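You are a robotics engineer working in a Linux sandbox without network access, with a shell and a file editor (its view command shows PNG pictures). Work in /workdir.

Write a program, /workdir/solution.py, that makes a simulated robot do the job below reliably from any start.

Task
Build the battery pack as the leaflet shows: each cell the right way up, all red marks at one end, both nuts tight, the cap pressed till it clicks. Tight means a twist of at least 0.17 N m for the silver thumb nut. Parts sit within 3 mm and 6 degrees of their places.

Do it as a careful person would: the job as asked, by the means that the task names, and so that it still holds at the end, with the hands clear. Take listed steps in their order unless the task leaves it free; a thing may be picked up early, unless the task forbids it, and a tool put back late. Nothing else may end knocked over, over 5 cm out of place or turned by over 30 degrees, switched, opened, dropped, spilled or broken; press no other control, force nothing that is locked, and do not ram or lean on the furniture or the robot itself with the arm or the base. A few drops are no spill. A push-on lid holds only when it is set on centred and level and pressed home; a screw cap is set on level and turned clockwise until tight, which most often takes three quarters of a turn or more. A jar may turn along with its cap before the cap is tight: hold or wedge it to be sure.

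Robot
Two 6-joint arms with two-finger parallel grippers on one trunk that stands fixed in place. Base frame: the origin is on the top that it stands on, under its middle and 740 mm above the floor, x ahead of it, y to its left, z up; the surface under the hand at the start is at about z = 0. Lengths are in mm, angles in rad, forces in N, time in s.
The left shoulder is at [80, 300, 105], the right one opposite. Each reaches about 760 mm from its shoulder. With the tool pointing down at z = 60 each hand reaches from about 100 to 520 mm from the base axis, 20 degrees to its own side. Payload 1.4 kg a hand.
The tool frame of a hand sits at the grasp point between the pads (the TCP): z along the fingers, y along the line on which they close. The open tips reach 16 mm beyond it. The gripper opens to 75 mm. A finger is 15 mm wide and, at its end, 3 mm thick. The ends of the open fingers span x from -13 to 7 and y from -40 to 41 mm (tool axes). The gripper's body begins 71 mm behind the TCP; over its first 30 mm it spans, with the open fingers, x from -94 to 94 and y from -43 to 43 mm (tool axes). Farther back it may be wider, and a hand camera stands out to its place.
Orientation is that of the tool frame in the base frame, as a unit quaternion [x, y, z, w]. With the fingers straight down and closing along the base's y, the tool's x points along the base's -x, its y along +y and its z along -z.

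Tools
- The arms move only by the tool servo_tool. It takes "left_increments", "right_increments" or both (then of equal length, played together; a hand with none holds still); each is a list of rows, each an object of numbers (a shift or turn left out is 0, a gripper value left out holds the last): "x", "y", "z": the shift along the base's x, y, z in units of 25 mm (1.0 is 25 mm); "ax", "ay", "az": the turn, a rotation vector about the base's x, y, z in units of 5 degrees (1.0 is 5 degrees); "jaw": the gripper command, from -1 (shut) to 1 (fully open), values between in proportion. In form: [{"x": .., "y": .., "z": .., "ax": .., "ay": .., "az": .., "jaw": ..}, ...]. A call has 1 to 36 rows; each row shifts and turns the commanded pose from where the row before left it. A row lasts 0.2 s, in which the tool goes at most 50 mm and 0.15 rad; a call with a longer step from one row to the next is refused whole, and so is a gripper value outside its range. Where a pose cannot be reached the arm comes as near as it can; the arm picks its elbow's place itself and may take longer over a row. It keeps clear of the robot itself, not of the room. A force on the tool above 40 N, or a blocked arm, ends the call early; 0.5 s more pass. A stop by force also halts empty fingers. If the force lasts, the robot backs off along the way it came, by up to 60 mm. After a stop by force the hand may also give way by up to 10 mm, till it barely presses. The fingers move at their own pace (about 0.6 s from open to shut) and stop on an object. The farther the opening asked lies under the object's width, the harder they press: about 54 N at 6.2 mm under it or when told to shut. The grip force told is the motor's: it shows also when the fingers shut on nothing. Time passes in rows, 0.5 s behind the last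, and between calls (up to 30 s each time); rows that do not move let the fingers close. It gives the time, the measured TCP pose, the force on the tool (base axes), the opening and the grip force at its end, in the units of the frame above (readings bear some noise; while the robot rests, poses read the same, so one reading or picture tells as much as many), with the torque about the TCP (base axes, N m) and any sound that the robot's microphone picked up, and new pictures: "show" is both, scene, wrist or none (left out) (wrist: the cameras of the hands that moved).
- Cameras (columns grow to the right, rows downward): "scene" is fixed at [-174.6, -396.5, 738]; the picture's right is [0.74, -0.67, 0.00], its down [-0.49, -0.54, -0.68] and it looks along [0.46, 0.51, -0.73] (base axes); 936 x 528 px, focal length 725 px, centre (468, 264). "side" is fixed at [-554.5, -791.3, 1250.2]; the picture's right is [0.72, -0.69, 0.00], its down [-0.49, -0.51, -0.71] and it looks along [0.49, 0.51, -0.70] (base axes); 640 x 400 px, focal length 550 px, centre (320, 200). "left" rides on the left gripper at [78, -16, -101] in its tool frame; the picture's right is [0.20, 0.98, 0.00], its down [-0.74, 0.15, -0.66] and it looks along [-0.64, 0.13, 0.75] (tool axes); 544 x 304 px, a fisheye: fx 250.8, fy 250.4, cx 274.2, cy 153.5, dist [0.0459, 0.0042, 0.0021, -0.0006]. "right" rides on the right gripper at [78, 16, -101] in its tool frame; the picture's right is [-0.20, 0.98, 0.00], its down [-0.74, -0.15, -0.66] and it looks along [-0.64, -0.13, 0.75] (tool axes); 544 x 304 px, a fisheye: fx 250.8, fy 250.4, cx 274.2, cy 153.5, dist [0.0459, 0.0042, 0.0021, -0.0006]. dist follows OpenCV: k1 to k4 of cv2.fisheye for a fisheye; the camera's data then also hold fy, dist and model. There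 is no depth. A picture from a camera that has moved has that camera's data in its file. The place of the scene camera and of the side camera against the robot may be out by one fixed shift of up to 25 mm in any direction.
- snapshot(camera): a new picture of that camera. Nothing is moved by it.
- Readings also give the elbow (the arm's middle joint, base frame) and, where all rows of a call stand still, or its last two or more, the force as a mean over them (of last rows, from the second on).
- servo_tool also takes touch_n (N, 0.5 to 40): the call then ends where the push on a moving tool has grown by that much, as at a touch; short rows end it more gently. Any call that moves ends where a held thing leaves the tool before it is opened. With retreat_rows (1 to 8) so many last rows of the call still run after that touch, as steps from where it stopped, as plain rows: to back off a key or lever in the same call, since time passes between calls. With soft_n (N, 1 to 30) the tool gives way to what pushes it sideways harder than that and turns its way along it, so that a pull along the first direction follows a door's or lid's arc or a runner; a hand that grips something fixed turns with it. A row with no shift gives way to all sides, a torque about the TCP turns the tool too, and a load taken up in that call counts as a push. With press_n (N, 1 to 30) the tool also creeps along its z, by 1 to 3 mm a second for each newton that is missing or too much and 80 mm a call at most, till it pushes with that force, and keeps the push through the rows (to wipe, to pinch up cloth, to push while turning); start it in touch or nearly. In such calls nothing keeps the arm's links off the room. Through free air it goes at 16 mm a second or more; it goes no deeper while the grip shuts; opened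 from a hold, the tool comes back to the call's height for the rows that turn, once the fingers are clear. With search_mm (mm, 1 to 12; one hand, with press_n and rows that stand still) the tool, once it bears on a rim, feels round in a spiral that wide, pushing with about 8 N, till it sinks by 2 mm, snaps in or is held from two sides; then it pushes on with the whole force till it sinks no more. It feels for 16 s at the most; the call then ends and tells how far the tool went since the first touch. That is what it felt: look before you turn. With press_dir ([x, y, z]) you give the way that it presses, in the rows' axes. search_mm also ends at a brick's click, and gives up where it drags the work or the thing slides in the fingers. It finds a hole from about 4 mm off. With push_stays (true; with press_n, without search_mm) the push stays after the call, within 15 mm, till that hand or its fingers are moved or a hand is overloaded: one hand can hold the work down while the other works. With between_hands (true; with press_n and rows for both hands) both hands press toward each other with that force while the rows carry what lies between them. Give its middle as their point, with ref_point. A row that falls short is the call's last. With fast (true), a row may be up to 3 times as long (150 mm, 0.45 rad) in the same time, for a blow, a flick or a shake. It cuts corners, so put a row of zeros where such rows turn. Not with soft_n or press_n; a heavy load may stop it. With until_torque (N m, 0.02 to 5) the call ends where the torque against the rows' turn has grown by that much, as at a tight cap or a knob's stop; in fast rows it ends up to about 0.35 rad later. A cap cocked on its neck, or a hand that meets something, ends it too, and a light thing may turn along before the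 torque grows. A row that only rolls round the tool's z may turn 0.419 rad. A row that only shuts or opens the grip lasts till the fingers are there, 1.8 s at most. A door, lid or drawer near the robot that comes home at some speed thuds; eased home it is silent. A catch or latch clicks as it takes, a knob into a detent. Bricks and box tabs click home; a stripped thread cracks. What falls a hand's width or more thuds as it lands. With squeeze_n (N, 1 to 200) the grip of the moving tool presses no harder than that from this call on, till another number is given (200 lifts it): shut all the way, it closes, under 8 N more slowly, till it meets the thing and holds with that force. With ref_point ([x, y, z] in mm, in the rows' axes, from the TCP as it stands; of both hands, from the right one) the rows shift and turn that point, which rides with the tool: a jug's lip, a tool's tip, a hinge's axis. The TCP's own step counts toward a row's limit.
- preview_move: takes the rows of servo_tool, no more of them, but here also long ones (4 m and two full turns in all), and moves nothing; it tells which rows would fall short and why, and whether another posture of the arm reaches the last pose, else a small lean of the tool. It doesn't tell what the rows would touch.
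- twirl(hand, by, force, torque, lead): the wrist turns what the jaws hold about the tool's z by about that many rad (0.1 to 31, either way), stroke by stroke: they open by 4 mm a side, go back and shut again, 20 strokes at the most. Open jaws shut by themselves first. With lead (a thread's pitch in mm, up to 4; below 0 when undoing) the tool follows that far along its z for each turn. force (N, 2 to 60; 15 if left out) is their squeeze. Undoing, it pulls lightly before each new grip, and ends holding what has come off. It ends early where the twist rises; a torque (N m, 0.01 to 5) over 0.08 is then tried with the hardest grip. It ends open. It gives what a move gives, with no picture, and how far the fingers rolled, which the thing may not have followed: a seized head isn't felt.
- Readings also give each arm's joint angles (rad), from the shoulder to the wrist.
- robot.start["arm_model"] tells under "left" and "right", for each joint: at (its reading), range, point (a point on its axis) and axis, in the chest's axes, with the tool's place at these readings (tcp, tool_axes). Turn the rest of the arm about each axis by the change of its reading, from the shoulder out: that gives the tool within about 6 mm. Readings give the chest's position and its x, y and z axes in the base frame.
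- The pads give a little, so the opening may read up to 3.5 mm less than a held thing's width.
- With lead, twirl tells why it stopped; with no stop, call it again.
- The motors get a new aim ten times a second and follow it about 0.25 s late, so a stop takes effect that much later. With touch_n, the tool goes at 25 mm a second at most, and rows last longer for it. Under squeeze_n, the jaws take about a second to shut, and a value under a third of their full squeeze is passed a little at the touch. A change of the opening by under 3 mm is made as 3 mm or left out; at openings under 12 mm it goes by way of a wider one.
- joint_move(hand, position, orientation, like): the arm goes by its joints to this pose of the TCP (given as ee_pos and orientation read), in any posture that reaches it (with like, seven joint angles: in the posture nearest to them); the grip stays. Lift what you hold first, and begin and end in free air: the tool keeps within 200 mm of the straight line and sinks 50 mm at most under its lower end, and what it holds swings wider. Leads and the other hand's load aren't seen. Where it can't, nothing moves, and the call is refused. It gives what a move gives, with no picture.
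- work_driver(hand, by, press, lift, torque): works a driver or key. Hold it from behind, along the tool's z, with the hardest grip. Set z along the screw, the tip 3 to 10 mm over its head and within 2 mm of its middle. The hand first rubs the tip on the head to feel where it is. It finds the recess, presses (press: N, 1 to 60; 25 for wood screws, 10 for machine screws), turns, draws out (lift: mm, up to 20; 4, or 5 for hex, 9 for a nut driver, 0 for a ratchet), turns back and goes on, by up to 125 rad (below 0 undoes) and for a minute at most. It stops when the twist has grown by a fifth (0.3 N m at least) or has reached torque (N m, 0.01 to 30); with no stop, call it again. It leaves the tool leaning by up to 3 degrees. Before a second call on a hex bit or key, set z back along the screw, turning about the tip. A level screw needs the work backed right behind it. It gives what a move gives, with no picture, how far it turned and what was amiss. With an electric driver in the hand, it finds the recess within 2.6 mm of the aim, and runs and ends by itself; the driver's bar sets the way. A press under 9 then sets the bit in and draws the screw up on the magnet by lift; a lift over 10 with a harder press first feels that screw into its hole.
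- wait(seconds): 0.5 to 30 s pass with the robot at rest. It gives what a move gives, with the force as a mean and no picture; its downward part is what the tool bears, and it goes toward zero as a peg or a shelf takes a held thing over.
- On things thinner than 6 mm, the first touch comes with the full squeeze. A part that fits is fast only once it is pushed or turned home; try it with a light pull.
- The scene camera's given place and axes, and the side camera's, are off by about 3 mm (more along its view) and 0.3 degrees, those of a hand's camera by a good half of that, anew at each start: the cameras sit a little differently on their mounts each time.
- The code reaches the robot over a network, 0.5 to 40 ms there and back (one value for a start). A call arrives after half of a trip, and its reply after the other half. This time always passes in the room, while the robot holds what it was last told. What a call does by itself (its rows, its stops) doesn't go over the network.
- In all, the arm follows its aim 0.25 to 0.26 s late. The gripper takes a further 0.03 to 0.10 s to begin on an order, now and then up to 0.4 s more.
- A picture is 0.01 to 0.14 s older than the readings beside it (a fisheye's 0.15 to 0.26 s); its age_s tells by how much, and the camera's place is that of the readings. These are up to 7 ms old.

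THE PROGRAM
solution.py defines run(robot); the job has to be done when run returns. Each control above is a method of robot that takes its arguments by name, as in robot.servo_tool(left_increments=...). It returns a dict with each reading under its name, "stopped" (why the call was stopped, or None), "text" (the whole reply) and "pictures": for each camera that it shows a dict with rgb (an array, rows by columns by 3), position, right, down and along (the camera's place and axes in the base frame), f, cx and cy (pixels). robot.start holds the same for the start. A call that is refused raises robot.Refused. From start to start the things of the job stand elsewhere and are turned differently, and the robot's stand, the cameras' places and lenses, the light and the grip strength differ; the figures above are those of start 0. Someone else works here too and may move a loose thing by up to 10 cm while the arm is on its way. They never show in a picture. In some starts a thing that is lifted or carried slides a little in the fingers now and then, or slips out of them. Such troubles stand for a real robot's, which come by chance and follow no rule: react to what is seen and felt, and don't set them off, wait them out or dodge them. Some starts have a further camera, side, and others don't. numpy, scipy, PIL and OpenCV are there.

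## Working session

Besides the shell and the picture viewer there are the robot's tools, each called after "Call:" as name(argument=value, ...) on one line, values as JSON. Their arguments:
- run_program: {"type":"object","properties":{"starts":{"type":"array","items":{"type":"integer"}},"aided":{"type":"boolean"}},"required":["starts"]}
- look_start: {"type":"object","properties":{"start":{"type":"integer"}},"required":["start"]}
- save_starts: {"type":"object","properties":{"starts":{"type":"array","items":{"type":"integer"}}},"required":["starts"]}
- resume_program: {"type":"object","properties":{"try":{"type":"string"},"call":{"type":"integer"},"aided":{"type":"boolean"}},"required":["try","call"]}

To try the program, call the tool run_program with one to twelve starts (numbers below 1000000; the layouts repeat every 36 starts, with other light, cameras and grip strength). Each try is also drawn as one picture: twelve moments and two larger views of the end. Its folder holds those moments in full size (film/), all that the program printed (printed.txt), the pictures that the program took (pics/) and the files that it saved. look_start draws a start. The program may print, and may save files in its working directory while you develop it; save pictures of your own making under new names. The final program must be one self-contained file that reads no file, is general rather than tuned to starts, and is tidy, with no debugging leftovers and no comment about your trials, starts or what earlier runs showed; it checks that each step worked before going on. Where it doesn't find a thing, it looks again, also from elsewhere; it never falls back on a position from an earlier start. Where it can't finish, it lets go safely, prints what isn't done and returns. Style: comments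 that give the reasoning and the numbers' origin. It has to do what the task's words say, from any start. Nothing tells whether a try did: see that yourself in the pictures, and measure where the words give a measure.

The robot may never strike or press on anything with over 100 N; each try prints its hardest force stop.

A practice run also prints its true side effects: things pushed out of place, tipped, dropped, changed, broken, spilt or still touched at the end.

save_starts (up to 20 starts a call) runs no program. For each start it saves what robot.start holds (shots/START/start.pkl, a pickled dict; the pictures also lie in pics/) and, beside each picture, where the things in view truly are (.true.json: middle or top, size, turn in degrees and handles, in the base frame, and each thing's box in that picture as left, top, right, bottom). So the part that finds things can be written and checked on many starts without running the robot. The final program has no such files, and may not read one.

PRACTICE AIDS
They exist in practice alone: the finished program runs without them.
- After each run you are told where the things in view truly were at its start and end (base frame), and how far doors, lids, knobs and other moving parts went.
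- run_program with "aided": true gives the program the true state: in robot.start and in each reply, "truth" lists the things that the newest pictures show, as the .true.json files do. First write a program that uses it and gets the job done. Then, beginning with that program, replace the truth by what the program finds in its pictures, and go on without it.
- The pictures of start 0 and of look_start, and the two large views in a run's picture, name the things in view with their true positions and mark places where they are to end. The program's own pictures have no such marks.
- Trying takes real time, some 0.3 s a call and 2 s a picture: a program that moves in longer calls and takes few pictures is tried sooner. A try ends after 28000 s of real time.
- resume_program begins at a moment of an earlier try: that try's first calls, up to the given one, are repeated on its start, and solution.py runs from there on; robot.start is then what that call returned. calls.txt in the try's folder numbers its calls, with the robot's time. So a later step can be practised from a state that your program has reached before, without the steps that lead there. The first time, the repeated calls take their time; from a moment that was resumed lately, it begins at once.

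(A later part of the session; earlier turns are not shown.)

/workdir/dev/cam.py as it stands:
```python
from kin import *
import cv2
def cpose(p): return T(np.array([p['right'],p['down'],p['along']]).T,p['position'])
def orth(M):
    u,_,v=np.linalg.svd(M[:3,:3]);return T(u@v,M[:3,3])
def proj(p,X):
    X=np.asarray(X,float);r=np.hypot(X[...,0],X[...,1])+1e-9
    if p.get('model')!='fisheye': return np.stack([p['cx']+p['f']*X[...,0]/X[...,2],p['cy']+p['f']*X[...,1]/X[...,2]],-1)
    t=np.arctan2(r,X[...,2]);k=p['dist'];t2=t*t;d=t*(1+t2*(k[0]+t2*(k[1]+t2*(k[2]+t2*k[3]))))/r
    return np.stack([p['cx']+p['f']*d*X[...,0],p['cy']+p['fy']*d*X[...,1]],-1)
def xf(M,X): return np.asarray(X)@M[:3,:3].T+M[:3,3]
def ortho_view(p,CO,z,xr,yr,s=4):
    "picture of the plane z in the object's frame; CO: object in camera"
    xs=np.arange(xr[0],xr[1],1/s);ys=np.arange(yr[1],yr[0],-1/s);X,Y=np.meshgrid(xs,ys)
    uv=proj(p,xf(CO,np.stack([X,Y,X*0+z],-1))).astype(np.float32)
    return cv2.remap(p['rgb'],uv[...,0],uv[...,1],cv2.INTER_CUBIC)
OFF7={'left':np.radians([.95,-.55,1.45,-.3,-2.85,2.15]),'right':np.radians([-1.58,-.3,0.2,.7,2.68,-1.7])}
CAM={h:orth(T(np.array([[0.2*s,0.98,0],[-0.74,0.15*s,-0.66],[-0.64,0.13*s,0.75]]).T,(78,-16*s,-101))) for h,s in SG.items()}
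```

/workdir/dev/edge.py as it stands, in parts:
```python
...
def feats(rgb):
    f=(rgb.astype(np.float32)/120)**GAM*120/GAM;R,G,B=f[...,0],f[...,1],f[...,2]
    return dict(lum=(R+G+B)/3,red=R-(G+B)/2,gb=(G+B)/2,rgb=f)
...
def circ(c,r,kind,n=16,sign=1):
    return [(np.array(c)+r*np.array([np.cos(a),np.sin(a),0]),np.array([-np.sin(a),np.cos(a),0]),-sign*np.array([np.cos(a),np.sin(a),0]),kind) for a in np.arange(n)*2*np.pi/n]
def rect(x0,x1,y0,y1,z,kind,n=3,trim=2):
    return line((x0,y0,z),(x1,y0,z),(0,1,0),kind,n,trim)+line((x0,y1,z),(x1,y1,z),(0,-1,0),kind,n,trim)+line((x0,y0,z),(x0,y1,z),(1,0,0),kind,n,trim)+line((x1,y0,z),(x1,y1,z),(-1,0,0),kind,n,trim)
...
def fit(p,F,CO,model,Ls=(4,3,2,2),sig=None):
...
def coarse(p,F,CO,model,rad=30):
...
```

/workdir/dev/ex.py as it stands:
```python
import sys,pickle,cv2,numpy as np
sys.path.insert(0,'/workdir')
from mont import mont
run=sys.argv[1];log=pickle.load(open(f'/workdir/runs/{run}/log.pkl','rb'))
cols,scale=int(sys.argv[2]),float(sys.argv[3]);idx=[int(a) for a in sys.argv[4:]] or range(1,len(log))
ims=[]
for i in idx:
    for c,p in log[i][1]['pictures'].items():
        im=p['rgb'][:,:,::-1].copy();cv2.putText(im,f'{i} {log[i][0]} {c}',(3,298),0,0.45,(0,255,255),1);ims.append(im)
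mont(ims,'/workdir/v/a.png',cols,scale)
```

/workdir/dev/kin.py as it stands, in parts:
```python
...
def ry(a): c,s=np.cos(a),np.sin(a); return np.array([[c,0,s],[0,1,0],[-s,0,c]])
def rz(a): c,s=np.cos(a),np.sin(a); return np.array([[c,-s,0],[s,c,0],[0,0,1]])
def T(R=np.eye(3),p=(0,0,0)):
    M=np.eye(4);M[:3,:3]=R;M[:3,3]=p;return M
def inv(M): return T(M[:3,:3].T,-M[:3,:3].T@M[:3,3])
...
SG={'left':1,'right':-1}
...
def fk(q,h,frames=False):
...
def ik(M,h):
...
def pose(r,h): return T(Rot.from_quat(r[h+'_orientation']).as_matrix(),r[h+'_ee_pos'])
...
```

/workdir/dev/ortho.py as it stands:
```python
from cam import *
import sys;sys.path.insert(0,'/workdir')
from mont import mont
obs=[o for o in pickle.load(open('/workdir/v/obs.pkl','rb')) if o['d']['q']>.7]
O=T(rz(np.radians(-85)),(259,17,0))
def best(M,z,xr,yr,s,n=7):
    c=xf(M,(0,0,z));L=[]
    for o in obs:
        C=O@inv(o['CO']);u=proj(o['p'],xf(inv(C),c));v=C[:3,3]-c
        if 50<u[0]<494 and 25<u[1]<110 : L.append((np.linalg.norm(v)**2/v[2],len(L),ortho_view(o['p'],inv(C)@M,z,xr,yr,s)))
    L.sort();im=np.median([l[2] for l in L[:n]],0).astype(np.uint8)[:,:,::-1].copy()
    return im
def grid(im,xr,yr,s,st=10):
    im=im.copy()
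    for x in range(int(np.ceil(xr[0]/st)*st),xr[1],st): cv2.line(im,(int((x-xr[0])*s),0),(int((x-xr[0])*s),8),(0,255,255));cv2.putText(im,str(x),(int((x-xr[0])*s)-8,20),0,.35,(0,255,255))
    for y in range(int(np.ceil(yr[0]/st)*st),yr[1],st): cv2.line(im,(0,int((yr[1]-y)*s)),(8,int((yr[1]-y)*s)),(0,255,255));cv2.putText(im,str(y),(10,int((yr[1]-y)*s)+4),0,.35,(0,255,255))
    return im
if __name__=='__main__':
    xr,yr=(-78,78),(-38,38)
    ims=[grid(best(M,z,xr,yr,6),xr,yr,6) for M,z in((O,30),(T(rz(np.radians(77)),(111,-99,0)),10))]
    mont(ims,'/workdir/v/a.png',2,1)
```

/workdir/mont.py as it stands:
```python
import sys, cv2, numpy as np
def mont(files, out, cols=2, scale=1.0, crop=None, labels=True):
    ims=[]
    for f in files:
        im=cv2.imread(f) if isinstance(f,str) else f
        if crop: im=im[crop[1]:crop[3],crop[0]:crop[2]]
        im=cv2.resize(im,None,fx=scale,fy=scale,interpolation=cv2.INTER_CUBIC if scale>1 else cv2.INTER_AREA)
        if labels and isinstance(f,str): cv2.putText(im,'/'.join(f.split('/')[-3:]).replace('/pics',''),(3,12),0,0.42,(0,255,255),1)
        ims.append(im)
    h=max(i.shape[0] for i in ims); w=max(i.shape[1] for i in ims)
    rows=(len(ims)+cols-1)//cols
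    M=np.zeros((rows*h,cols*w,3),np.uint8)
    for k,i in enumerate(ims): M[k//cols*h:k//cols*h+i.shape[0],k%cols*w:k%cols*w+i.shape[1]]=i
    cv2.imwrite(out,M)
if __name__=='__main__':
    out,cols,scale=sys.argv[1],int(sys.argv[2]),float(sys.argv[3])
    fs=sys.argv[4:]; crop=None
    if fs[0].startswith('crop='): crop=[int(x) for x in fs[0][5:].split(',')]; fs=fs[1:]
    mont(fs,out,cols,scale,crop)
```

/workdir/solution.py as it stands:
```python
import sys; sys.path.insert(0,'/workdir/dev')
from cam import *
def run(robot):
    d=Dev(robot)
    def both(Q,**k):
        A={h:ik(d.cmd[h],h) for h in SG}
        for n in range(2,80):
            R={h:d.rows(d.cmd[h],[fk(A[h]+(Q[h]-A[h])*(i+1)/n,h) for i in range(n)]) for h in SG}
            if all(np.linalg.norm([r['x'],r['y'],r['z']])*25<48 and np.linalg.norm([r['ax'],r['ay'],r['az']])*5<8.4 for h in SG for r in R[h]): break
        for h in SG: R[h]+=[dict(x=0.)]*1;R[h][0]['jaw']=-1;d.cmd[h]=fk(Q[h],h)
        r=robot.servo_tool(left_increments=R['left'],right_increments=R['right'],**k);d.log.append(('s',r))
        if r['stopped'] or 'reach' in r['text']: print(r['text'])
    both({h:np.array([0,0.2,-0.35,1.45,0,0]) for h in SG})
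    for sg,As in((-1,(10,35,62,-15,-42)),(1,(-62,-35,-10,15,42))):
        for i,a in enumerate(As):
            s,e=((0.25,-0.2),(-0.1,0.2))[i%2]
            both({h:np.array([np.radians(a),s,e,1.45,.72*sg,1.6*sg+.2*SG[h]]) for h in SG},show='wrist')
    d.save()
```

Call:
run_program(starts=[0,1,2,3,4,5,6,7,8,9,10,11])

```text
start 0: the program ran to its end; ended at 26 s after 11 calls; force stops 0; side effects: none; picture: runs/007_start0/film.png
truly, at the start (base frame, mm): cell case middle [363.0, -66.0, 51.0], turned 156.0 degrees; teal cell middle [263.0, 347.0, 33.0], turned 28.0 degrees; teal cell middle [308.0, 136.0, 39.0], turned -90.0 degrees; teal cell middle [200.0, 256.0, 15.0], turned -86.0 degrees; teal cell middle [203.0, 211.0, 15.0], turned -86.0 degrees; teal cell middle [308.0, 91.0, 39.0], turned -90.0 degrees; teal cell middle [308.0, 46.0, 39.0], turned -90.0 degrees; teal cell middle [206.0, 164.0, 15.0], turned -86.0 degrees; teal cell middle [209.0, 121.0, 15.0], turned -86.0 degrees; yellow side panel middle [401.0, 248.0, 31.0], turned -83.0 degrees; yellow side panel middle [440.0, 253.0, 31.0], turned -83.0 degrees; white cell frame middle [177.0, -175.0, 5.0], turned -97.0 degrees; red contact plate middle [484.0, -59.0, 6.0], turned -120.0 degrees; blue bridge plate middle [464.0, 29.0, 6.0], turned 177.0 degrees; black contact plate middle [385.0, 151.0, 6.0], turned 66.0 degrees; green balance board middle [156.0, 8.0, 10.0], turned 11.0 degrees
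truly, at the end (base frame, mm): cell case middle [363.0, -66.0, 51.0], turned 156.0 degrees; teal cell middle [263.0, 347.0, 33.0], turned 28.0 degrees; teal cell middle [308.0, 136.0, 39.0], turned -90.0 degrees; teal cell middle [200.0, 256.0, 15.0], turned -86.0 degrees; teal cell middle [203.0, 211.0, 15.0], turned -86.0 degrees; teal cell middle [308.0, 91.0, 39.0], turned -90.0 degrees; teal cell middle [308.0, 46.0, 39.0], turned -90.0 degrees; teal cell middle [206.0, 164.0, 15.0], turned -86.0 degrees; teal cell middle [209.0, 121.0, 15.0], turned -86.0 degrees; yellow side panel middle [401.0, 248.0, 31.0], turned -83.0 degrees; yellow side panel middle [440.0, 253.0, 31.0], turned -83.0 degrees; white cell frame middle [177.0, -175.0, 5.0], turned -97.0 degrees; red contact plate middle [484.0, -59.0, 6.0], turned -120.0 degrees; blue bridge plate middle [464.0, 29.0, 6.0], turned 177.0 degrees; black contact plate middle [385.0, 151.0, 6.0], turned 66.0 degrees; green balance board middle [156.0, 8.0, 10.0], turned 11.0 degrees

start 1: the program ran to its end; ended at 26 s after 11 calls; force stops 0; side effects: none; picture: runs/007_start1/film.png
truly, at the start (base frame, mm): cell case middle [349.0, 21.0, 51.0], turned -170.0 degrees; teal cell middle [226.0, 343.0, 33.0], turned -61.0 degrees; teal cell middle [335.0, 249.0, 39.0], turned -79.0 degrees; teal cell middle [244.0, 260.0, 15.0], turned -97.0 degrees; teal cell middle [239.0, 216.0, 15.0], turned -97.0 degrees; teal cell middle [344.0, 205.0, 39.0], turned -79.0 degrees; teal cell middle [353.0, 161.0, 39.0], turned -79.0 degrees; teal cell middle [232.0, 169.0, 15.0], turned -97.0 degrees; teal cell middle [227.0, 126.0, 15.0], turned -97.0 degrees; yellow side panel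 middle [434.0, 235.0, 31.0], turned -102.0 degrees; yellow side panel middle [473.0, 227.0, 31.0], turned -102.0 degrees; white cell frame middle [221.0, -210.0, 16.0], turned -47.0 degrees; red contact plate middle [346.0, -87.0, 6.0], turned 131.0 degrees; blue bridge plate middle [124.0, 6.0, 6.0], turned -178.0 degrees; black contact plate middle [480.0, -4.0, 6.0], turned 71.0 degrees; green balance board middle [350.0, -221.0, 18.0], turned -77.0 degrees
truly, at the end (base frame, mm): cell case middle [349.0, 21.0, 51.0], turned -170.0 degrees; teal cell middle [226.0, 343.0, 33.0], turned -61.0 degrees; teal cell middle [335.0, 249.0, 39.0], turned -79.0 degrees; teal cell middle [244.0, 260.0, 15.0], turned -97.0 degrees; teal cell middle [239.0, 216.0, 15.0], turned -97.0 degrees; teal cell middle [344.0, 205.0, 39.0], turned -79.0 degrees; teal cell middle [353.0, 161.0, 39.0], turned -79.0 degrees; teal cell middle [232.0, 169.0, 15.0], turned -97.0 degrees; teal cell middle [227.0, 126.0, 15.0], turned -97.0 degrees; yellow side panel middle [434.0, 235.0, 31.0], turned -102.0 degrees; yellow side panel middle [473.0, 227.0, 31.0], turned -102.0 degrees; white cell frame middle [221.0, -210.0, 16.0], turned -47.0 degrees; red contact plate middle [346.0, -87.0, 6.0], turned 131.0 degrees; blue bridge plate middle [124.0, 6.0, 6.0], turned -178.0 degrees; black contact plate middle [480.0, -4.0, 6.0], turned 71.0 degrees; green balance board middle [350.0, -221.0, 18.0], turned -77.0 degrees

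start 2: the program ran to its end; ended at 26 s after 11 calls; force stops 0; side effects: none; picture: runs/007_start2/film.png
truly, at the start (base frame, mm): cell case middle [125.0, -100.0, 51.0], turned 79.0 degrees; teal cell middle [504.0, 289.0, 33.0], turned -27.0 degrees; teal cell middle [356.0, 189.0, 39.0], turned -92.0 degrees; teal cell middle [256.0, 232.0, 15.0], turned -90.0 degrees; teal cell middle [256.0, 187.0, 15.0], turned -90.0 degrees; teal cell middle [354.0, 144.0, 39.0], turned -92.0 degrees; teal cell middle [353.0, 100.0, 39.0], turned -92.0 degrees; teal cell middle [255.0, 140.0, 15.0], turned -90.0 degrees; teal cell middle [255.0, 97.0, 15.0], turned -90.0 degrees; yellow side panel middle [446.0, 113.0, 31.0], turned -76.0 degrees; yellow side panel middle [485.0, 122.0, 31.0], turned -76.0 degrees; white cell frame middle [449.0, -239.0, 18.0], turned 71.0 degrees; red contact plate middle [287.0, 45.0, 6.0], turned 102.0 degrees; blue bridge plate middle [427.0, 6.0, 6.0], turned -65.0 degrees; black contact plate middle [120.0, 26.0, 6.0], turned -122.0 degrees; green balance board middle [342.0, -238.0, 15.0], turned 89.0 degrees
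truly, at the end (base frame, mm): cell case middle [125.0, -100.0, 51.0], turned 79.0 degrees; teal cell middle [504.0, 289.0, 33.0], turned -27.0 degrees; teal cell middle [356.0, 189.0, 39.0], turned -92.0 degrees; teal cell middle [256.0, 232.0, 15.0], turned -90.0 degrees; teal cell middle [256.0, 187.0, 15.0], turned -90.0 degrees; teal cell middle [354.0, 144.0, 39.0], turned -92.0 degrees; teal cell middle [353.0, 100.0, 39.0], turned -92.0 degrees; teal cell middle [255.0, 140.0, 15.0], turned -90.0 degrees; teal cell middle [255.0, 97.0, 15.0], turned -90.0 degrees; yellow side panel middle [446.0, 113.0, 31.0], turned -76.0 degrees; yellow side panel middle [485.0, 122.0, 31.0], turned -76.0 degrees; white cell frame middle [449.0, -239.0, 18.0], turned 71.0 degrees; red contact plate middle [287.0, 45.0, 6.0], turned 102.0 degrees; blue bridge plate middle [427.0, 6.0, 6.0], turned -65.0 degrees; black contact plate middle [120.0, 26.0, 6.0], turned -122.0 degrees; green balance board middle [342.0, -238.0, 15.0], turned 89.0 degrees

start 3: the program ran to its end; ended at 26 s after 11 calls; force stops 0; side effects: none; picture: runs/007_start3/film.png
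truly, at the start (base frame, mm): cell case middle [103.0, -116.0, 51.0], turned -60.0 degrees; teal cell middle [375.0, 217.0, 33.0], turned -50.0 degrees; teal cell middle [365.0, 107.0, 39.0], turned -90.0 degrees; teal cell middle [281.0, 193.0, 15.0], turned -109.0 degrees; teal cell middle [267.0, 150.0, 15.0], turned -109.0 degrees; teal cell middle [365.0, 62.0, 39.0], turned -90.0 degrees; teal cell middle [365.0, 17.0, 39.0], turned -90.0 degrees; teal cell middle [252.0, 106.0, 15.0], turned -109.0 degrees; teal cell middle [238.0, 65.0, 15.0], turned -109.0 degrees; yellow side panel middle [431.0, 67.0, 31.0], turned -71.0 degrees; yellow side panel middle [469.0, 80.0, 31.0], turned -71.0 degrees; white cell frame middle [207.0, -282.0, 17.0], turned -125.0 degrees; red contact plate middle [280.0, -168.0, 6.0], turned -79.0 degrees; blue bridge plate middle [295.0, -108.0, 6.0], turned 5.0 degrees; black contact plate middle [434.0, -47.0, 6.0], turned -78.0 degrees; green balance board middle [402.0, -110.0, 3.0], turned 6.0 degrees
truly, at the end (base frame, mm): cell case middle [103.0, -116.0, 51.0], turned -60.0 degrees; teal cell middle [375.0, 217.0, 33.0], turned -50.0 degrees; teal cell middle [365.0, 107.0, 39.0], turned -90.0 degrees; teal cell middle [281.0, 193.0, 15.0], turned -109.0 degrees; teal cell middle [267.0, 150.0, 15.0], turned -109.0 degrees; teal cell middle [365.0, 62.0, 39.0], turned -90.0 degrees; teal cell middle [365.0, 17.0, 39.0], turned -90.0 degrees; teal cell middle [252.0, 106.0, 15.0], turned -109.0 degrees; teal cell middle [238.0, 65.0, 15.0], turned -109.0 degrees; yellow side panel middle [431.0, 67.0, 31.0], turned -71.0 degrees; yellow side panel middle [469.0, 80.0, 31.0], turned -71.0 degrees; white cell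 frame middle [207.0, -282.0, 17.0], turned -125.0 degrees; red contact plate middle [280.0, -168.0, 6.0], turned -79.0 degrees; blue bridge plate middle [295.0, -108.0, 6.0], turned 5.0 degrees; black contact plate middle [434.0, -47.0, 6.0], turned -78.0 degrees; green balance board middle [402.0, -110.0, 3.0], turned 6.0 degrees

start 4: the program ran to its end; ended at 26 s after 11 calls; force stops 0; side effects: none; picture: runs/007_start4/film.png
truly, at the start (base frame, mm): cell case middle [321.0, -10.0, 51.0], turned -65.0 degrees; teal cell middle [490.0, 267.0, 33.0], turned -7.0 degrees; teal cell middle [322.0, 254.0, 39.0], turned -108.0 degrees; teal cell middle [182.0, 274.0, 15.0], turned -78.0 degrees; teal cell middle [191.0, 230.0, 15.0], turned -78.0 degrees; teal cell middle [308.0, 211.0, 39.0], turned -108.0 degrees; teal cell middle [295.0, 168.0, 39.0], turned -108.0 degrees; teal cell middle [201.0, 183.0, 15.0], turned -78.0 degrees; teal cell middle [210.0, 141.0, 15.0], turned -78.0 degrees; yellow side panel middle [406.0, 171.0, 31.0], turned -72.0 degrees; yellow side panel middle [444.0, 184.0, 31.0], turned -72.0 degrees; white cell frame middle [200.0, -73.0, 18.0], turned -85.0 degrees; red contact plate middle [474.0, -77.0, 6.0], turned -173.0 degrees; blue bridge plate middle [435.0, 7.0, 6.0], turned -84.0 degrees; black contact plate middle [407.0, 73.0, 6.0], turned 5.0 degrees; green balance board middle [303.0, -258.0, 17.0], turned 133.0 degrees
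truly, at the end (base frame, mm): cell case middle [321.0, -10.0, 51.0], turned -65.0 degrees; teal cell middle [490.0, 267.0, 33.0], turned -7.0 degrees; teal cell middle [322.0, 254.0, 39.0], turned -108.0 degrees; teal cell middle [182.0, 274.0, 15.0], turned -78.0 degrees; teal cell middle [191.0, 230.0, 15.0], turned -78.0 degrees; teal cell middle [308.0, 211.0, 39.0], turned -108.0 degrees; teal cell middle [295.0, 168.0, 39.0], turned -108.0 degrees; teal cell middle [201.0, 183.0, 15.0], turned -78.0 degrees; teal cell middle [210.0, 141.0, 15.0], turned -78.0 degrees; yellow side panel middle [406.0, 171.0, 31.0], turned -72.0 degrees; yellow side panel middle [444.0, 184.0, 31.0], turned -72.0 degrees; white cell frame middle [200.0, -73.0, 18.0], turned -85.0 degrees; red contact plate middle [474.0, -77.0, 6.0], turned -173.0 degrees; blue bridge plate middle [435.0, 7.0, 6.0], turned -84.0 degrees; black contact plate middle [407.0, 73.0, 6.0], turned 5.0 degrees; green balance board middle [303.0, -258.0, 17.0], turned 133.0 degrees

start 5: the program ran to its end; ended at 26 s after 11 calls; force stops 0; side effects: none; picture: runs/007_start5/film.png
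truly, at the start (base frame, mm): cell case middle [340.0, 15.0, 51.0], turned 4.0 degrees; teal cell middle [295.0, 278.0, 33.0], turned 152.0 degrees; teal cell middle [348.0, 181.0, 39.0], turned -83.0 degrees; teal cell middle [238.0, 229.0, 15.0], turned -94.0 degrees; teal cell middle [234.0, 184.0, 15.0], turned -94.0 degrees; teal cell middle [354.0, 136.0, 39.0], turned -83.0 degrees; teal cell middle [359.0, 91.0, 39.0], turned -83.0 degrees; teal cell middle [231.0, 137.0, 15.0], turned -94.0 degrees; teal cell middle [228.0, 95.0, 15.0], turned -94.0 degrees; yellow side panel middle [421.0, 200.0, 31.0], turned -78.0 degrees; yellow side panel middle [460.0, 209.0, 31.0], turned -78.0 degrees; white cell frame middle [378.0, -89.0, 5.0], turned 170.0 degrees; red contact plate middle [487.0, -91.0, 6.0], turned -22.0 degrees; blue bridge plate middle [478.0, 73.0, 6.0], turned 56.0 degrees; black contact plate middle [85.0, -16.0, 6.0], turned 154.0 degrees; green balance board middle [379.0, -266.0, 17.0], turned 153.0 degrees
truly, at the end (base frame, mm): cell case middle [340.0, 15.0, 51.0], turned 4.0 degrees; teal cell middle [295.0, 278.0, 33.0], turned 152.0 degrees; teal cell middle [348.0, 181.0, 39.0], turned -83.0 degrees; teal cell middle [238.0, 229.0, 15.0], turned -94.0 degrees; teal cell middle [234.0, 184.0, 15.0], turned -94.0 degrees; teal cell middle [354.0, 136.0, 39.0], turned -83.0 degrees; teal cell middle [359.0, 91.0, 39.0], turned -83.0 degrees; teal cell middle [231.0, 137.0, 15.0], turned -94.0 degrees; teal cell middle [228.0, 95.0, 15.0], turned -94.0 degrees; yellow side panel middle [421.0, 200.0, 31.0], turned -78.0 degrees; yellow side panel middle [460.0, 209.0, 31.0], turned -78.0 degrees; white cell frame middle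 [378.0, -89.0, 5.0], turned 170.0 degrees; red contact plate middle [487.0, -91.0, 6.0], turned -22.0 degrees; blue bridge plate middle [478.0, 73.0, 6.0], turned 56.0 degrees; black contact plate middle [85.0, -16.0, 6.0], turned 154.0 degrees; green balance board middle [379.0, -266.0, 17.0], turned 153.0 degrees

start 6: the program ran to its end; ended at 26 s after 11 calls; force stops 0; side effects: none; picture: runs/007_start6/film.png
truly, at the start (base frame, mm): cell case middle [145.0, 66.0, 51.0], turned 81.0 degrees; teal cell middle [336.0, 221.0, 33.0], turned 168.0 degrees; teal cell middle [351.0, 68.0, 39.0], turned -91.0 degrees; teal cell middle [255.0, 154.0, 15.0], turned -90.0 degrees; teal cell middle [255.0, 109.0, 15.0], turned -90.0 degrees; teal cell middle [350.0, 23.0, 39.0], turned -91.0 degrees; teal cell middle [349.0, -22.0, 39.0], turned -91.0 degrees; teal cell middle [255.0, 61.0, 15.0], turned -90.0 degrees; teal cell middle [255.0, 19.0, 15.0], turned -90.0 degrees; yellow side panel middle [414.0, 87.0, 31.0], turned -78.0 degrees; yellow side panel middle [453.0, 95.0, 31.0], turned -78.0 degrees; white cell frame middle [235.0, -162.0, 18.0], turned -27.0 degrees; red contact plate middle [369.0, -101.0, 6.0], turned -145.0 degrees; blue bridge plate middle [424.0, 214.0, 6.0], turned 175.0 degrees; black contact plate middle [453.0, 0.0, 6.0], turned -91.0 degrees; green balance board middle [190.0, -348.0, 12.0], turned 112.0 degrees
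truly, at the end (base frame, mm): cell case middle [145.0, 66.0, 51.0], turned 81.0 degrees; teal cell middle [336.0, 221.0, 33.0], turned 168.0 degrees; teal cell middle [351.0, 68.0, 39.0], turned -91.0 degrees; teal cell middle [255.0, 154.0, 15.0], turned -90.0 degrees; teal cell middle [255.0, 109.0, 15.0], turned -90.0 degrees; teal cell middle [350.0, 23.0, 39.0], turned -91.0 degrees; teal cell middle [349.0, -22.0, 39.0], turned -91.0 degrees; teal cell middle [255.0, 61.0, 15.0], turned -90.0 degrees; teal cell middle [255.0, 19.0, 15.0], turned -90.0 degrees; yellow side panel middle [414.0, 87.0, 31.0], turned -78.0 degrees; yellow side panel middle [453.0, 95.0, 31.0], turned -78.0 degrees; white cell frame middle [235.0, -162.0, 18.0], turned -27.0 degrees; red contact plate middle [369.0, -101.0, 6.0], turned -145.0 degrees; blue bridge plate middle [424.0, 214.0, 6.0], turned 175.0 degrees; black contact plate middle [453.0, 0.0, 6.0], turned -91.0 degrees; green balance board middle [190.0, -348.0, 12.0], turned 112.0 degrees

start 7: the program ran to its end; ended at 26 s after 11 calls; force stops 0; side effects: none; picture: runs/007_start7/film.png
truly, at the start (base frame, mm): cell case middle [259.0, 17.0, 51.0], turned -85.0 degrees; teal cell middle [455.0, 335.0, 33.0], turned 29.0 degrees; teal cell middle [329.0, 242.0, 39.0], turned -88.0 degrees; teal cell middle [218.0, 335.0, 15.0], turned -82.0 degrees; teal cell middle [225.0, 290.0, 15.0], turned -82.0 degrees; teal cell middle [330.0, 197.0, 39.0], turned -88.0 degrees; teal cell middle [332.0, 152.0, 39.0], turned -88.0 degrees; teal cell middle [231.0, 243.0, 15.0], turned -82.0 degrees; teal cell middle [237.0, 201.0, 15.0], turned -82.0 degrees; yellow side panel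 middle [394.0, 171.0, 31.0], turned -105.0 degrees; yellow side panel middle [432.0, 161.0, 31.0], turned -105.0 degrees; white cell frame middle [111.0, -99.0, 5.0], turned 77.0 degrees; red contact plate middle [118.0, 99.0, 6.0], turned 0.0 degrees; blue bridge plate middle [387.0, 33.0, 6.0], turned -98.0 degrees; black contact plate middle [48.0, 146.0, 6.0], turned 102.0 degrees; green balance board middle [389.0, -200.0, 17.0], turned -173.0 degrees
truly, at the end (base frame, mm): cell case middle [259.0, 17.0, 51.0], turned -85.0 degrees; teal cell middle [455.0, 335.0, 33.0], turned 29.0 degrees; teal cell middle [329.0, 242.0, 39.0], turned -88.0 degrees; teal cell middle [218.0, 335.0, 15.0], turned -82.0 degrees; teal cell middle [225.0, 290.0, 15.0], turned -82.0 degrees; teal cell middle [330.0, 197.0, 39.0], turned -88.0 degrees; teal cell middle [332.0, 152.0, 39.0], turned -88.0 degrees; teal cell middle [231.0, 243.0, 15.0], turned -82.0 degrees; teal cell middle [237.0, 201.0, 15.0], turned -82.0 degrees; yellow side panel middle [394.0, 171.0, 31.0], turned -105.0 degrees; yellow side panel middle [432.0, 161.0, 31.0], turned -105.0 degrees; white cell frame middle [111.0, -99.0, 5.0], turned 77.0 degrees; red contact plate middle [118.0, 99.0, 6.0], turned 0.0 degrees; blue bridge plate middle [387.0, 33.0, 6.0], turned -98.0 degrees; black contact plate middle [48.0, 146.0, 6.0], turned 102.0 degrees; green balance board middle [389.0, -200.0, 17.0], turned -173.0 degrees

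start 8: the program ran to its end; ended at 27 s after 11 calls; force stops 0; side effects: none; picture: runs/007_start8/film.png
truly, at the start (base frame, mm): cell case middle [416.0, 300.0, 51.0], turned 161.0 degrees; teal cell middle [208.0, 654.0, 33.0], turned 37.0 degrees; teal cell middle [364.0, 526.0, 39.0], turned -82.0 degrees; teal cell middle [236.0, 546.0, 15.0], turned -86.0 degrees; teal cell middle [239.0, 502.0, 15.0], turned -86.0 degrees; teal cell middle [370.0, 481.0, 39.0], turned -82.0 degrees; teal cell middle [375.0, 437.0, 39.0], turned -82.0 degrees; teal cell middle [243.0, 454.0, 15.0], turned -86.0 degrees; teal cell middle [246.0, 412.0, 15.0], turned -86.0 degrees; yellow side panel middle [438.0, 500.0, 31.0], turned -87.0 degrees; yellow side panel middle [478.0, 502.0, 31.0], turned -87.0 degrees; white cell frame middle [102.0, 39.0, 8.0], turned 96.0 degrees; red contact plate middle [164.0, 252.0, 6.0], turned 139.0 degrees; blue bridge plate middle [133.0, 371.0, 6.0], turned 78.0 degrees; black contact plate middle [477.0, 624.0, 6.0], turned -112.0 degrees; green balance board middle [269.0, 292.0, 16.0], turned 107.0 degrees
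truly, at the end (base frame, mm): cell case middle [416.0, 300.0, 51.0], turned 161.0 degrees; teal cell middle [208.0, 654.0, 33.0], turned 37.0 degrees; teal cell middle [364.0, 526.0, 39.0], turned -82.0 degrees; teal cell middle [236.0, 546.0, 15.0], turned -86.0 degrees; teal cell middle [239.0, 502.0, 15.0], turned -86.0 degrees; teal cell middle [370.0, 481.0, 39.0], turned -82.0 degrees; teal cell middle [375.0, 437.0, 39.0], turned -82.0 degrees; teal cell middle [243.0, 454.0, 15.0], turned -86.0 degrees; teal cell middle [246.0, 412.0, 15.0], turned -86.0 degrees; yellow side panel middle [438.0, 500.0, 31.0], turned -87.0 degrees; yellow side panel middle [478.0, 502.0, 31.0], turned -87.0 degrees; white cell frame middle [102.0, 39.0, 8.0], turned 96.0 degrees; red contact plate middle [164.0, 252.0, 6.0], turned 139.0 degrees; blue bridge plate middle [133.0, 371.0, 6.0], turned 78.0 degrees; black contact plate middle [477.0, 624.0, 6.0], turned -112.0 degrees; green balance board middle [269.0, 292.0, 16.0], turned 107.0 degrees

start 9: the program ran to its end; ended at 26 s after 11 calls; force stops 0; side effects: none; picture: runs/007_start9/film.png
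truly, at the start (base frame, mm): cell case middle [316.0, -82.0, 51.0], turned 93.0 degrees; teal cell middle [374.0, 237.0, 33.0], turned 112.0 degrees; teal cell middle [343.0, 127.0, 39.0], turned -101.0 degrees; teal cell middle [220.0, 144.0, 15.0], turned -122.0 degrees; teal cell middle [196.0, 106.0, 15.0], turned -122.0 degrees; teal cell middle [334.0, 83.0, 39.0], turned -101.0 degrees; teal cell middle [325.0, 39.0, 39.0], turned -101.0 degrees; teal cell middle [171.0, 66.0, 15.0], turned -122.0 degrees; teal cell middle [149.0, 30.0, 15.0], turned -122.0 degrees; yellow side panel middle [431.0, 83.0, 31.0], turned -86.0 degrees; yellow side panel middle [471.0, 86.0, 31.0], turned -86.0 degrees; white cell frame middle [177.0, -193.0, 13.0], turned -41.0 degrees; red contact plate middle [410.0, -406.0, 6.0], turned -59.0 degrees; blue bridge plate middle [427.0, -91.0, 6.0], turned 73.0 degrees; black contact plate middle [574.0, 152.0, 6.0], turned -128.0 degrees; green balance board middle [440.0, -196.0, 11.0], turned 84.0 degrees
truly, at the end (base frame, mm): cell case middle [316.0, -82.0, 51.0], turned 93.0 degrees; teal cell middle [374.0, 237.0, 33.0], turned 112.0 degrees; teal cell middle [343.0, 127.0, 39.0], turned -101.0 degrees; teal cell middle [220.0, 144.0, 15.0], turned -122.0 degrees; teal cell middle [196.0, 106.0, 15.0], turned -122.0 degrees; teal cell middle [334.0, 83.0, 39.0], turned -101.0 degrees; teal cell middle [325.0, 39.0, 39.0], turned -101.0 degrees; teal cell middle [171.0, 66.0, 15.0], turned -122.0 degrees; teal cell middle [149.0, 30.0, 15.0], turned -122.0 degrees; yellow side panel middle [431.0, 83.0, 31.0], turned -86.0 degrees; yellow side panel middle [471.0, 86.0, 31.0], turned -86.0 degrees; white cell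 frame middle [177.0, -193.0, 13.0], turned -41.0 degrees; red contact plate middle [410.0, -406.0, 6.0], turned -59.0 degrees; blue bridge plate middle [427.0, -91.0, 6.0], turned 73.0 degrees; black contact plate middle [574.0, 152.0, 6.0], turned -128.0 degrees; green balance board middle [440.0, -196.0, 11.0], turned 84.0 degrees

start 10: the program ran to its end; ended at 26 s after 11 calls; force stops 0; side effects: none; picture: runs/007_start10/film.png
truly, at the start (base frame, mm): cell case middle [315.0, -10.0, 51.0], turned -90.0 degrees; teal cell middle [367.0, 290.0, 33.0], turned -38.0 degrees; teal cell middle [336.0, 191.0, 39.0], turned -88.0 degrees; teal cell middle [228.0, 291.0, 15.0], turned -91.0 degrees; teal cell middle [227.0, 246.0, 15.0], turned -91.0 degrees; teal cell middle [338.0, 146.0, 39.0], turned -88.0 degrees; teal cell middle [339.0, 101.0, 39.0], turned -88.0 degrees; teal cell middle [227.0, 199.0, 15.0], turned -91.0 degrees; teal cell middle [226.0, 156.0, 15.0], turned -91.0 degrees; yellow side panel middle [450.0, 195.0, 31.0], turned -89.0 degrees; yellow side panel middle [490.0, 196.0, 31.0], turned -89.0 degrees; white cell frame middle [164.0, -105.0, 14.0], turned -132.0 degrees; red contact plate middle [172.0, 13.0, 6.0], turned -10.0 degrees; blue bridge plate middle [399.0, -42.0, 6.0], turned -153.0 degrees; black contact plate middle [409.0, 108.0, 6.0], turned 76.0 degrees; green balance board middle [349.0, -269.0, 17.0], turned -73.0 degrees
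truly, at the end (base frame, mm): cell case middle [315.0, -10.0, 51.0], turned -90.0 degrees; teal cell middle [367.0, 290.0, 33.0], turned -38.0 degrees; teal cell middle [336.0, 191.0, 39.0], turned -88.0 degrees; teal cell middle [228.0, 291.0, 15.0], turned -91.0 degrees; teal cell middle [227.0, 246.0, 15.0], turned -91.0 degrees; teal cell middle [338.0, 146.0, 39.0], turned -88.0 degrees; teal cell middle [339.0, 101.0, 39.0], turned -88.0 degrees; teal cell middle [227.0, 199.0, 15.0], turned -91.0 degrees; teal cell middle [226.0, 156.0, 15.0], turned -91.0 degrees; yellow side panel middle [450.0, 195.0, 31.0], turned -89.0 degrees; yellow side panel middle [490.0, 196.0, 31.0], turned -89.0 degrees; white cell frame middle [164.0, -105.0, 14.0], turned -132.0 degrees; red contact plate middle [172.0, 13.0, 6.0], turned -10.0 degrees; blue bridge plate middle [399.0, -42.0, 6.0], turned -153.0 degrees; black contact plate middle [409.0, 108.0, 6.0], turned 76.0 degrees; green balance board middle [349.0, -269.0, 17.0], turned -73.0 degrees

start 11: the program ran to its end; ended at 26 s after 11 calls; force stops 0; side effects: none; picture: runs/007_start11/film.png
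truly, at the start (base frame, mm): cell case middle [312.0, 55.0, 51.0], turned -70.0 degrees; teal cell middle [507.0, 414.0, 33.0], turned -125.0 degrees; teal cell middle [328.0, 363.0, 33.0], turned 160.0 degrees; teal cell middle [225.0, 341.0, 15.0], turned -99.0 degrees; teal cell middle [218.0, 297.0, 15.0], turned -99.0 degrees; teal cell middle [382.0, 279.0, 39.0], turned -93.0 degrees; teal cell middle [380.0, 234.0, 39.0], turned -93.0 degrees; teal cell middle [211.0, 250.0, 15.0], turned -99.0 degrees; teal cell middle [204.0, 208.0, 15.0], turned -99.0 degrees; yellow side panel middle [459.0, 316.0, 31.0], turned -91.0 degrees; yellow side panel middle [499.0, 315.0, 31.0], turned -91.0 degrees; white cell frame middle [144.0, -90.0, 8.0], turned -176.0 degrees; red contact plate middle [313.0, 171.0, 6.0], turned 178.0 degrees; blue bridge plate middle [441.0, 103.0, 6.0], turned -15.0 degrees; black contact plate middle [406.0, -6.0, 6.0], turned -173.0 degrees; green balance board middle [286.0, -115.0, 18.0], turned 96.0 degrees
truly, at the end (base frame, mm): cell case middle [312.0, 55.0, 51.0], turned -70.0 degrees; teal cell middle [507.0, 414.0, 33.0], turned -125.0 degrees; teal cell middle [328.0, 363.0, 33.0], turned 160.0 degrees; teal cell middle [225.0, 341.0, 15.0], turned -99.0 degrees; teal cell middle [218.0, 297.0, 15.0], turned -99.0 degrees; teal cell middle [382.0, 279.0, 39.0], turned -93.0 degrees; teal cell middle [380.0, 234.0, 39.0], turned -93.0 degrees; teal cell middle [211.0, 250.0, 15.0], turned -99.0 degrees; teal cell middle [204.0, 208.0, 15.0], turned -99.0 degrees; yellow side panel middle [459.0, 316.0, 31.0], turned -91.0 degrees; yellow side panel middle [499.0, 315.0, 31.0], turned -91.0 degrees; white cell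 frame middle [144.0, -90.0, 8.0], turned -176.0 degrees; red contact plate middle [313.0, 171.0, 6.0], turned 178.0 degrees; blue bridge plate middle [441.0, 103.0, 6.0], turned -15.0 degrees; black contact plate middle [406.0, -6.0, 6.0], turned -173.0 degrees; green balance board middle [286.0, -115.0, 18.0], turned 96.0 degrees
```

```bash
cd /workdir; ls -l --time-style=full-iso runs/007*/{log.pkl,solution.py} | awk '{print $7,$9}' | sort | cut -c1-8,19-60 | paste - - - -;  python3 dev/ex.py 007_start8 4 0.85 2 3 4 5 6 7 8 9 10 11
```

```text
07:16:29 runs/007_start9/solution.py	07:16:34 runs/007_start10/solution.py	07:16:35 runs/007_start4/solution.py	07:16:36 runs/007_start3/solution.py
07:16:59 runs/007_start11/solution.py	07:17:02 runs/007_start9/log.pkl	07:17:02 runs/007_start6/solution.py	07:17:02 runs/007_start8/solution.py
07:17:03 runs/007_start5/solution.py	07:17:09 runs/007_start4/log.pkl	07:17:11 runs/007_start3/log.pkl	07:17:12 runs/007_start10/log.pkl
07:17:22 runs/007_start0/solution.py	07:17:24 runs/007_start7/solution.py	07:17:26 runs/007_start1/solution.py	07:17:26 runs/007_start2/solution.py
07:17:37 runs/007_start11/log.pkl	07:17:38 runs/007_start8/log.pkl	07:17:39 runs/007_start5/log.pkl	07:17:40 runs/007_start6/log.pkl
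07:17:53 runs/007_start0/log.pkl	07:17:54 runs/007_start7/log.pkl	07:17:56 runs/007_start1/log.pkl	07:17:59 runs/007_start2/log.pkl
```

View /workdir/v/a.png

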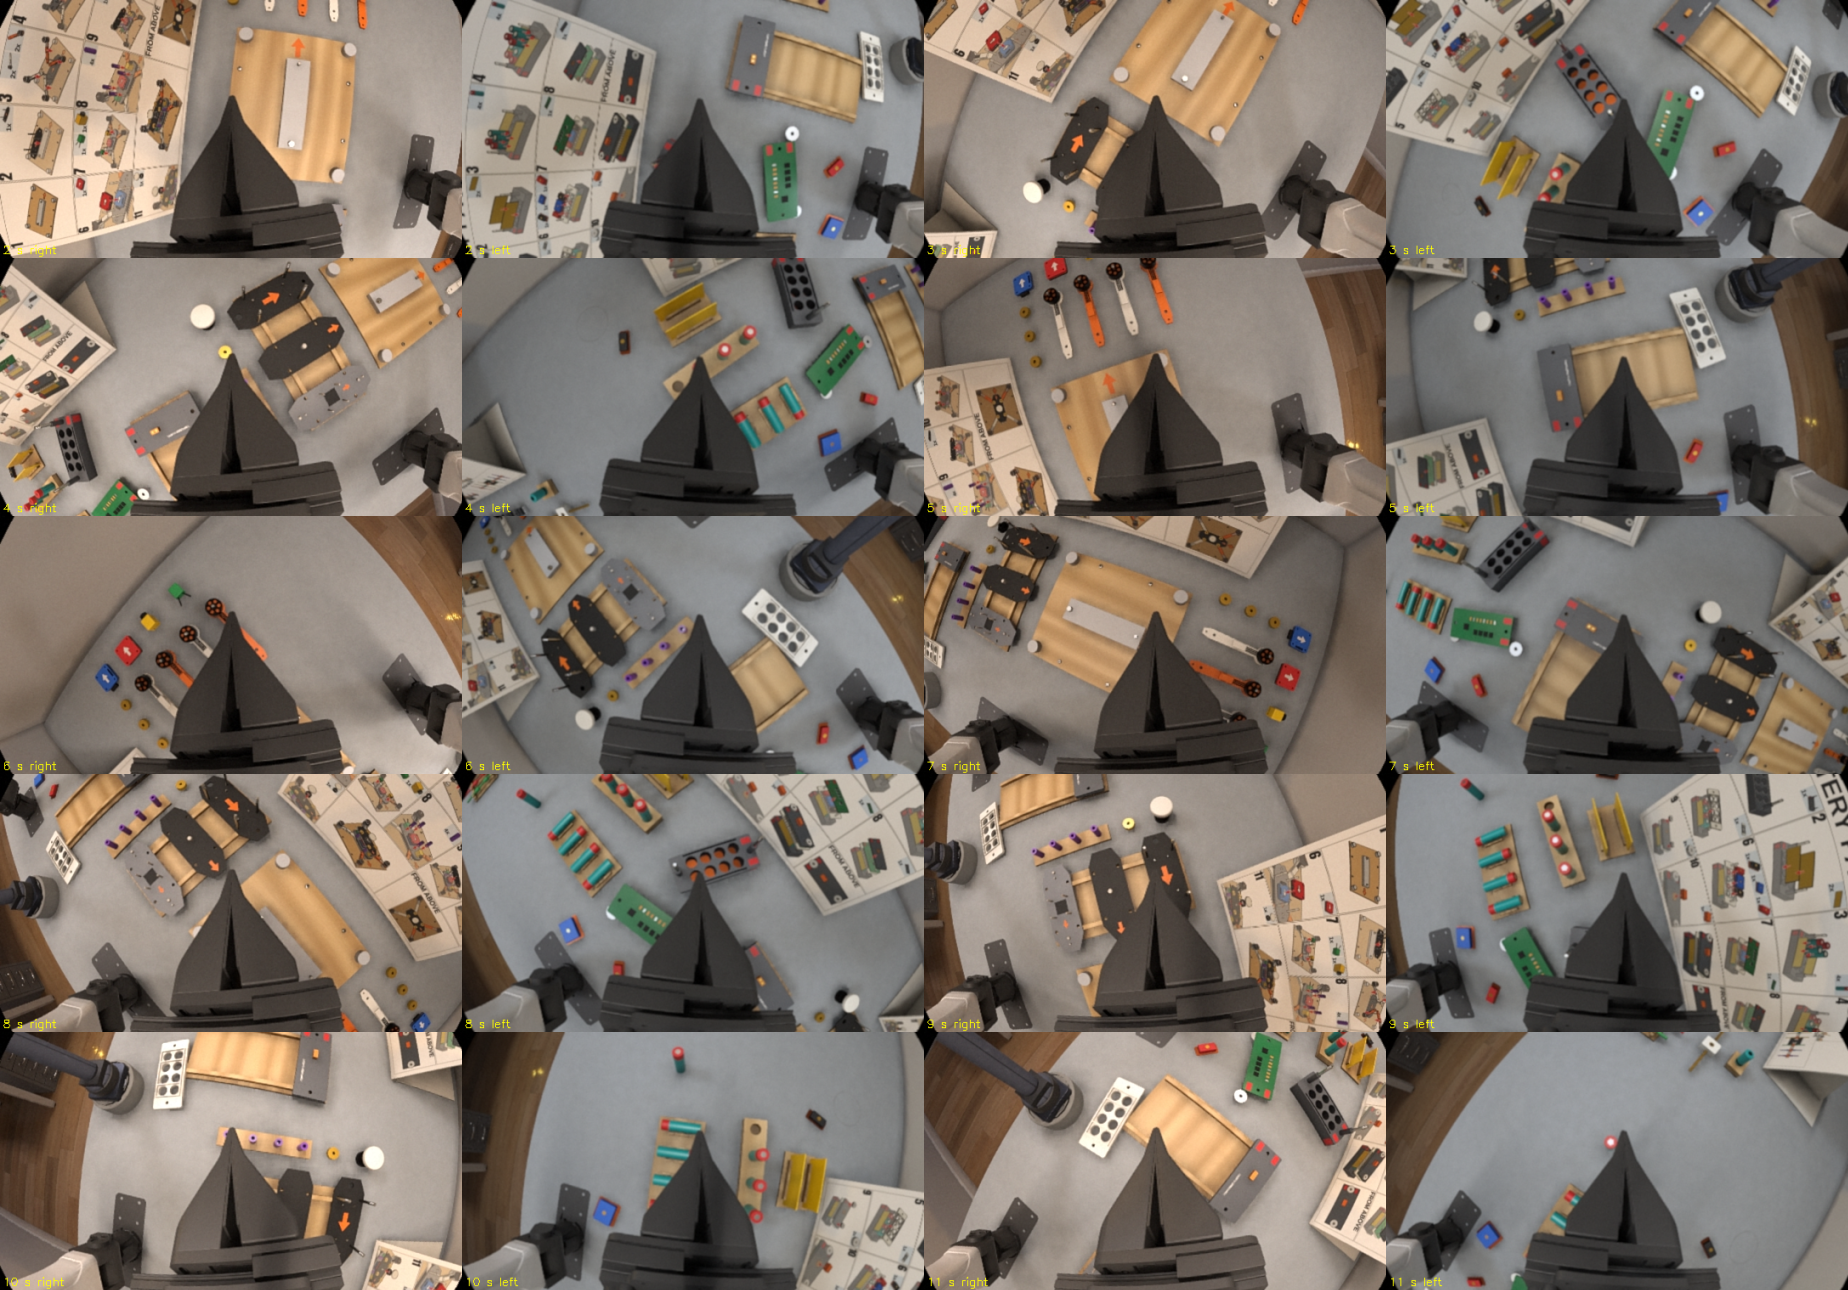

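```bash
cd /workdir
cd dev; cat > geo.py <<'E'
from ortho import *
from edge import *
log=pickle.load(open('/workdir/runs/006_start7/log.pkl','rb'))
def true(r,h): return fk(ik(pose(r,h),h)+OFF7[h],h)
def tcam(r,h): return true(r,h)@inv(pose(r,h))@orth(cpose(r['pictures'][h]))
def marks(eye,z=0):
    E=[]
    for s in(1,-1): E+=rect(-68,-52,*sorted((s*13.5,s*23.5)),z,'red')+circ((60*s,0,z),3.3,'any',10)
    return E+rect(-70,70,-29,29,z,'any',10,8)
def frame(eye):
    E=[]
    for i in range(4):
        for j in(-.5,.5): E+=circ(((i-1.5)*24,j*24,0),9.5,'dark')
    for s in(1,-1): E+=circ((60*s,0,0),3.3,'dark',10)
    return E
ims=[];xr,yr=(-78,78),(-36,36)
for tag,model,inits in(('frame',frame,[T(rz(np.radians(77)),(111,-99,6))]),('board',marks,[T(rz(np.radians(-173))@ry(t),(389,-200,18)) for t in(.22,-.22)]),('cover',marks,[T(rz(a)@ry(t),(x,20,20)) for a in(.1,.2,.3) for t in(0,.1,-.1) for x in(365,375)])):
    V=[]
    for t,r in log:
        if t==tag or(t=='blue' and tag=='cover'):
            h,p=list(r['pictures'].items())[0];F=feats(p['rgb']);C=tcam(r,h)
            CO,d=max((fit(p,F,coarse(p,F,inv(C)@O_,model,15),model,(5,4,3,2,2)) for O_ in inits),key=lambda x:x[1]['q'])
            W=C@CO;print(tag,round(d['q'],2),W[:3,3],W[:3,0],W[:3,2]);e=inv(CO)[:3,3];V.append((e[2]/np.linalg.norm(e)**2*(d['q']>.55),ortho_view(p,CO,0,xr,yr,6)[:,:,::-1],e))
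    V.sort(key=lambda v:-v[0])
    for v in V[:2]: ims.append(grid((255*(v[1]/255.)**.8).astype(np.uint8),xr,yr,6));print(v[2])
mont(ims,'/workdir/v/a.png',2,1)
E
python3 geo.py
```

```text
frame 1.0 [110.26 -90.32  11.16] [0.22 0.98 0.02] [ 0.01 -0.02  1.  ]
frame 0.93 [110.89 -95.28  10.37] [0.23 0.97 0.01] [-0.   -0.01  1.  ]
frame 0.98 [110.49 -97.22  11.05] [0.22 0.97 0.01] [-0.01 -0.01  1.  ]
frame 0.89 [109.62 -95.95  10.59] [0.22 0.97 0.01] [-0.01 -0.01  1.  ]
frame 1.0 [110.15 -89.73  12.05] [0.23 0.97 0.02] [ 0.02 -0.03  1.  ]
frame 0.93 [110.62 -97.99  10.47] [0.22 0.98 0.01] [ 0.01 -0.01  1.  ]
[ -3.2  -52.66 165.85]
[-51.83  24.51 165.8 ]
board 0.34 [ 391.51 -195.79   23.93] [-0.97 -0.14  0.21] [0.21 0.04 0.98]
board 0.6 [ 390.38 -206.22   19.2 ] [-0.99 -0.17 -0.  ] [-0.04  0.19  0.98]
board 0.78 [ 386.02 -200.96   23.72] [-0.98 -0.13  0.11] [0.1  0.11 0.99]
board 0.55 [ 392.27 -201.04   23.92] [-0.98 -0.11  0.19] [0.16 0.18 0.97]
board 0.99 [ 390.07 -201.56   19.66] [-0.99 -0.14  0.04] [0.01 0.21 0.98]
[-27.45 -12.86 160.07]
[ -7.86  59.42 162.12]
cover 0.96 [382.49  33.12  20.95] [0.98 0.22 0.01] [-0.01 -0.    1.  ]
cover 0.87 [385.84  35.11  20.88] [0.98 0.22 0.01] [-0.01 -0.    1.  ]
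cover 0.92 [386.97  32.88  20.55] [0.98 0.22 0.01] [-0.01 -0.    1.  ]
cover 0.64 [382.5  32.5  20.1] [0.98 0.22 0.01] [-0.01 -0.02  1.  ]
cover 0.89 [386.96  33.8   21.83] [0.98 0.22 0.01] [-0.01 -0.01  1.  ]
cover 0.52 [383.    32.    11.48] [ 0.98  0.19 -0.06] [0.05 0.03 1.  ]
cover 0.89 [380.89  33.77  14.79] [ 0.98  0.21 -0.01] [ 0.01 -0.01  1.  ]
cover 0.26 [378.93  34.38  26.23] [ 0.98  0.2  -0.04] [0.03 0.02 1.  ]
[-15.94  81.77 157.78]
[-92.56   4.09 164.45]
```

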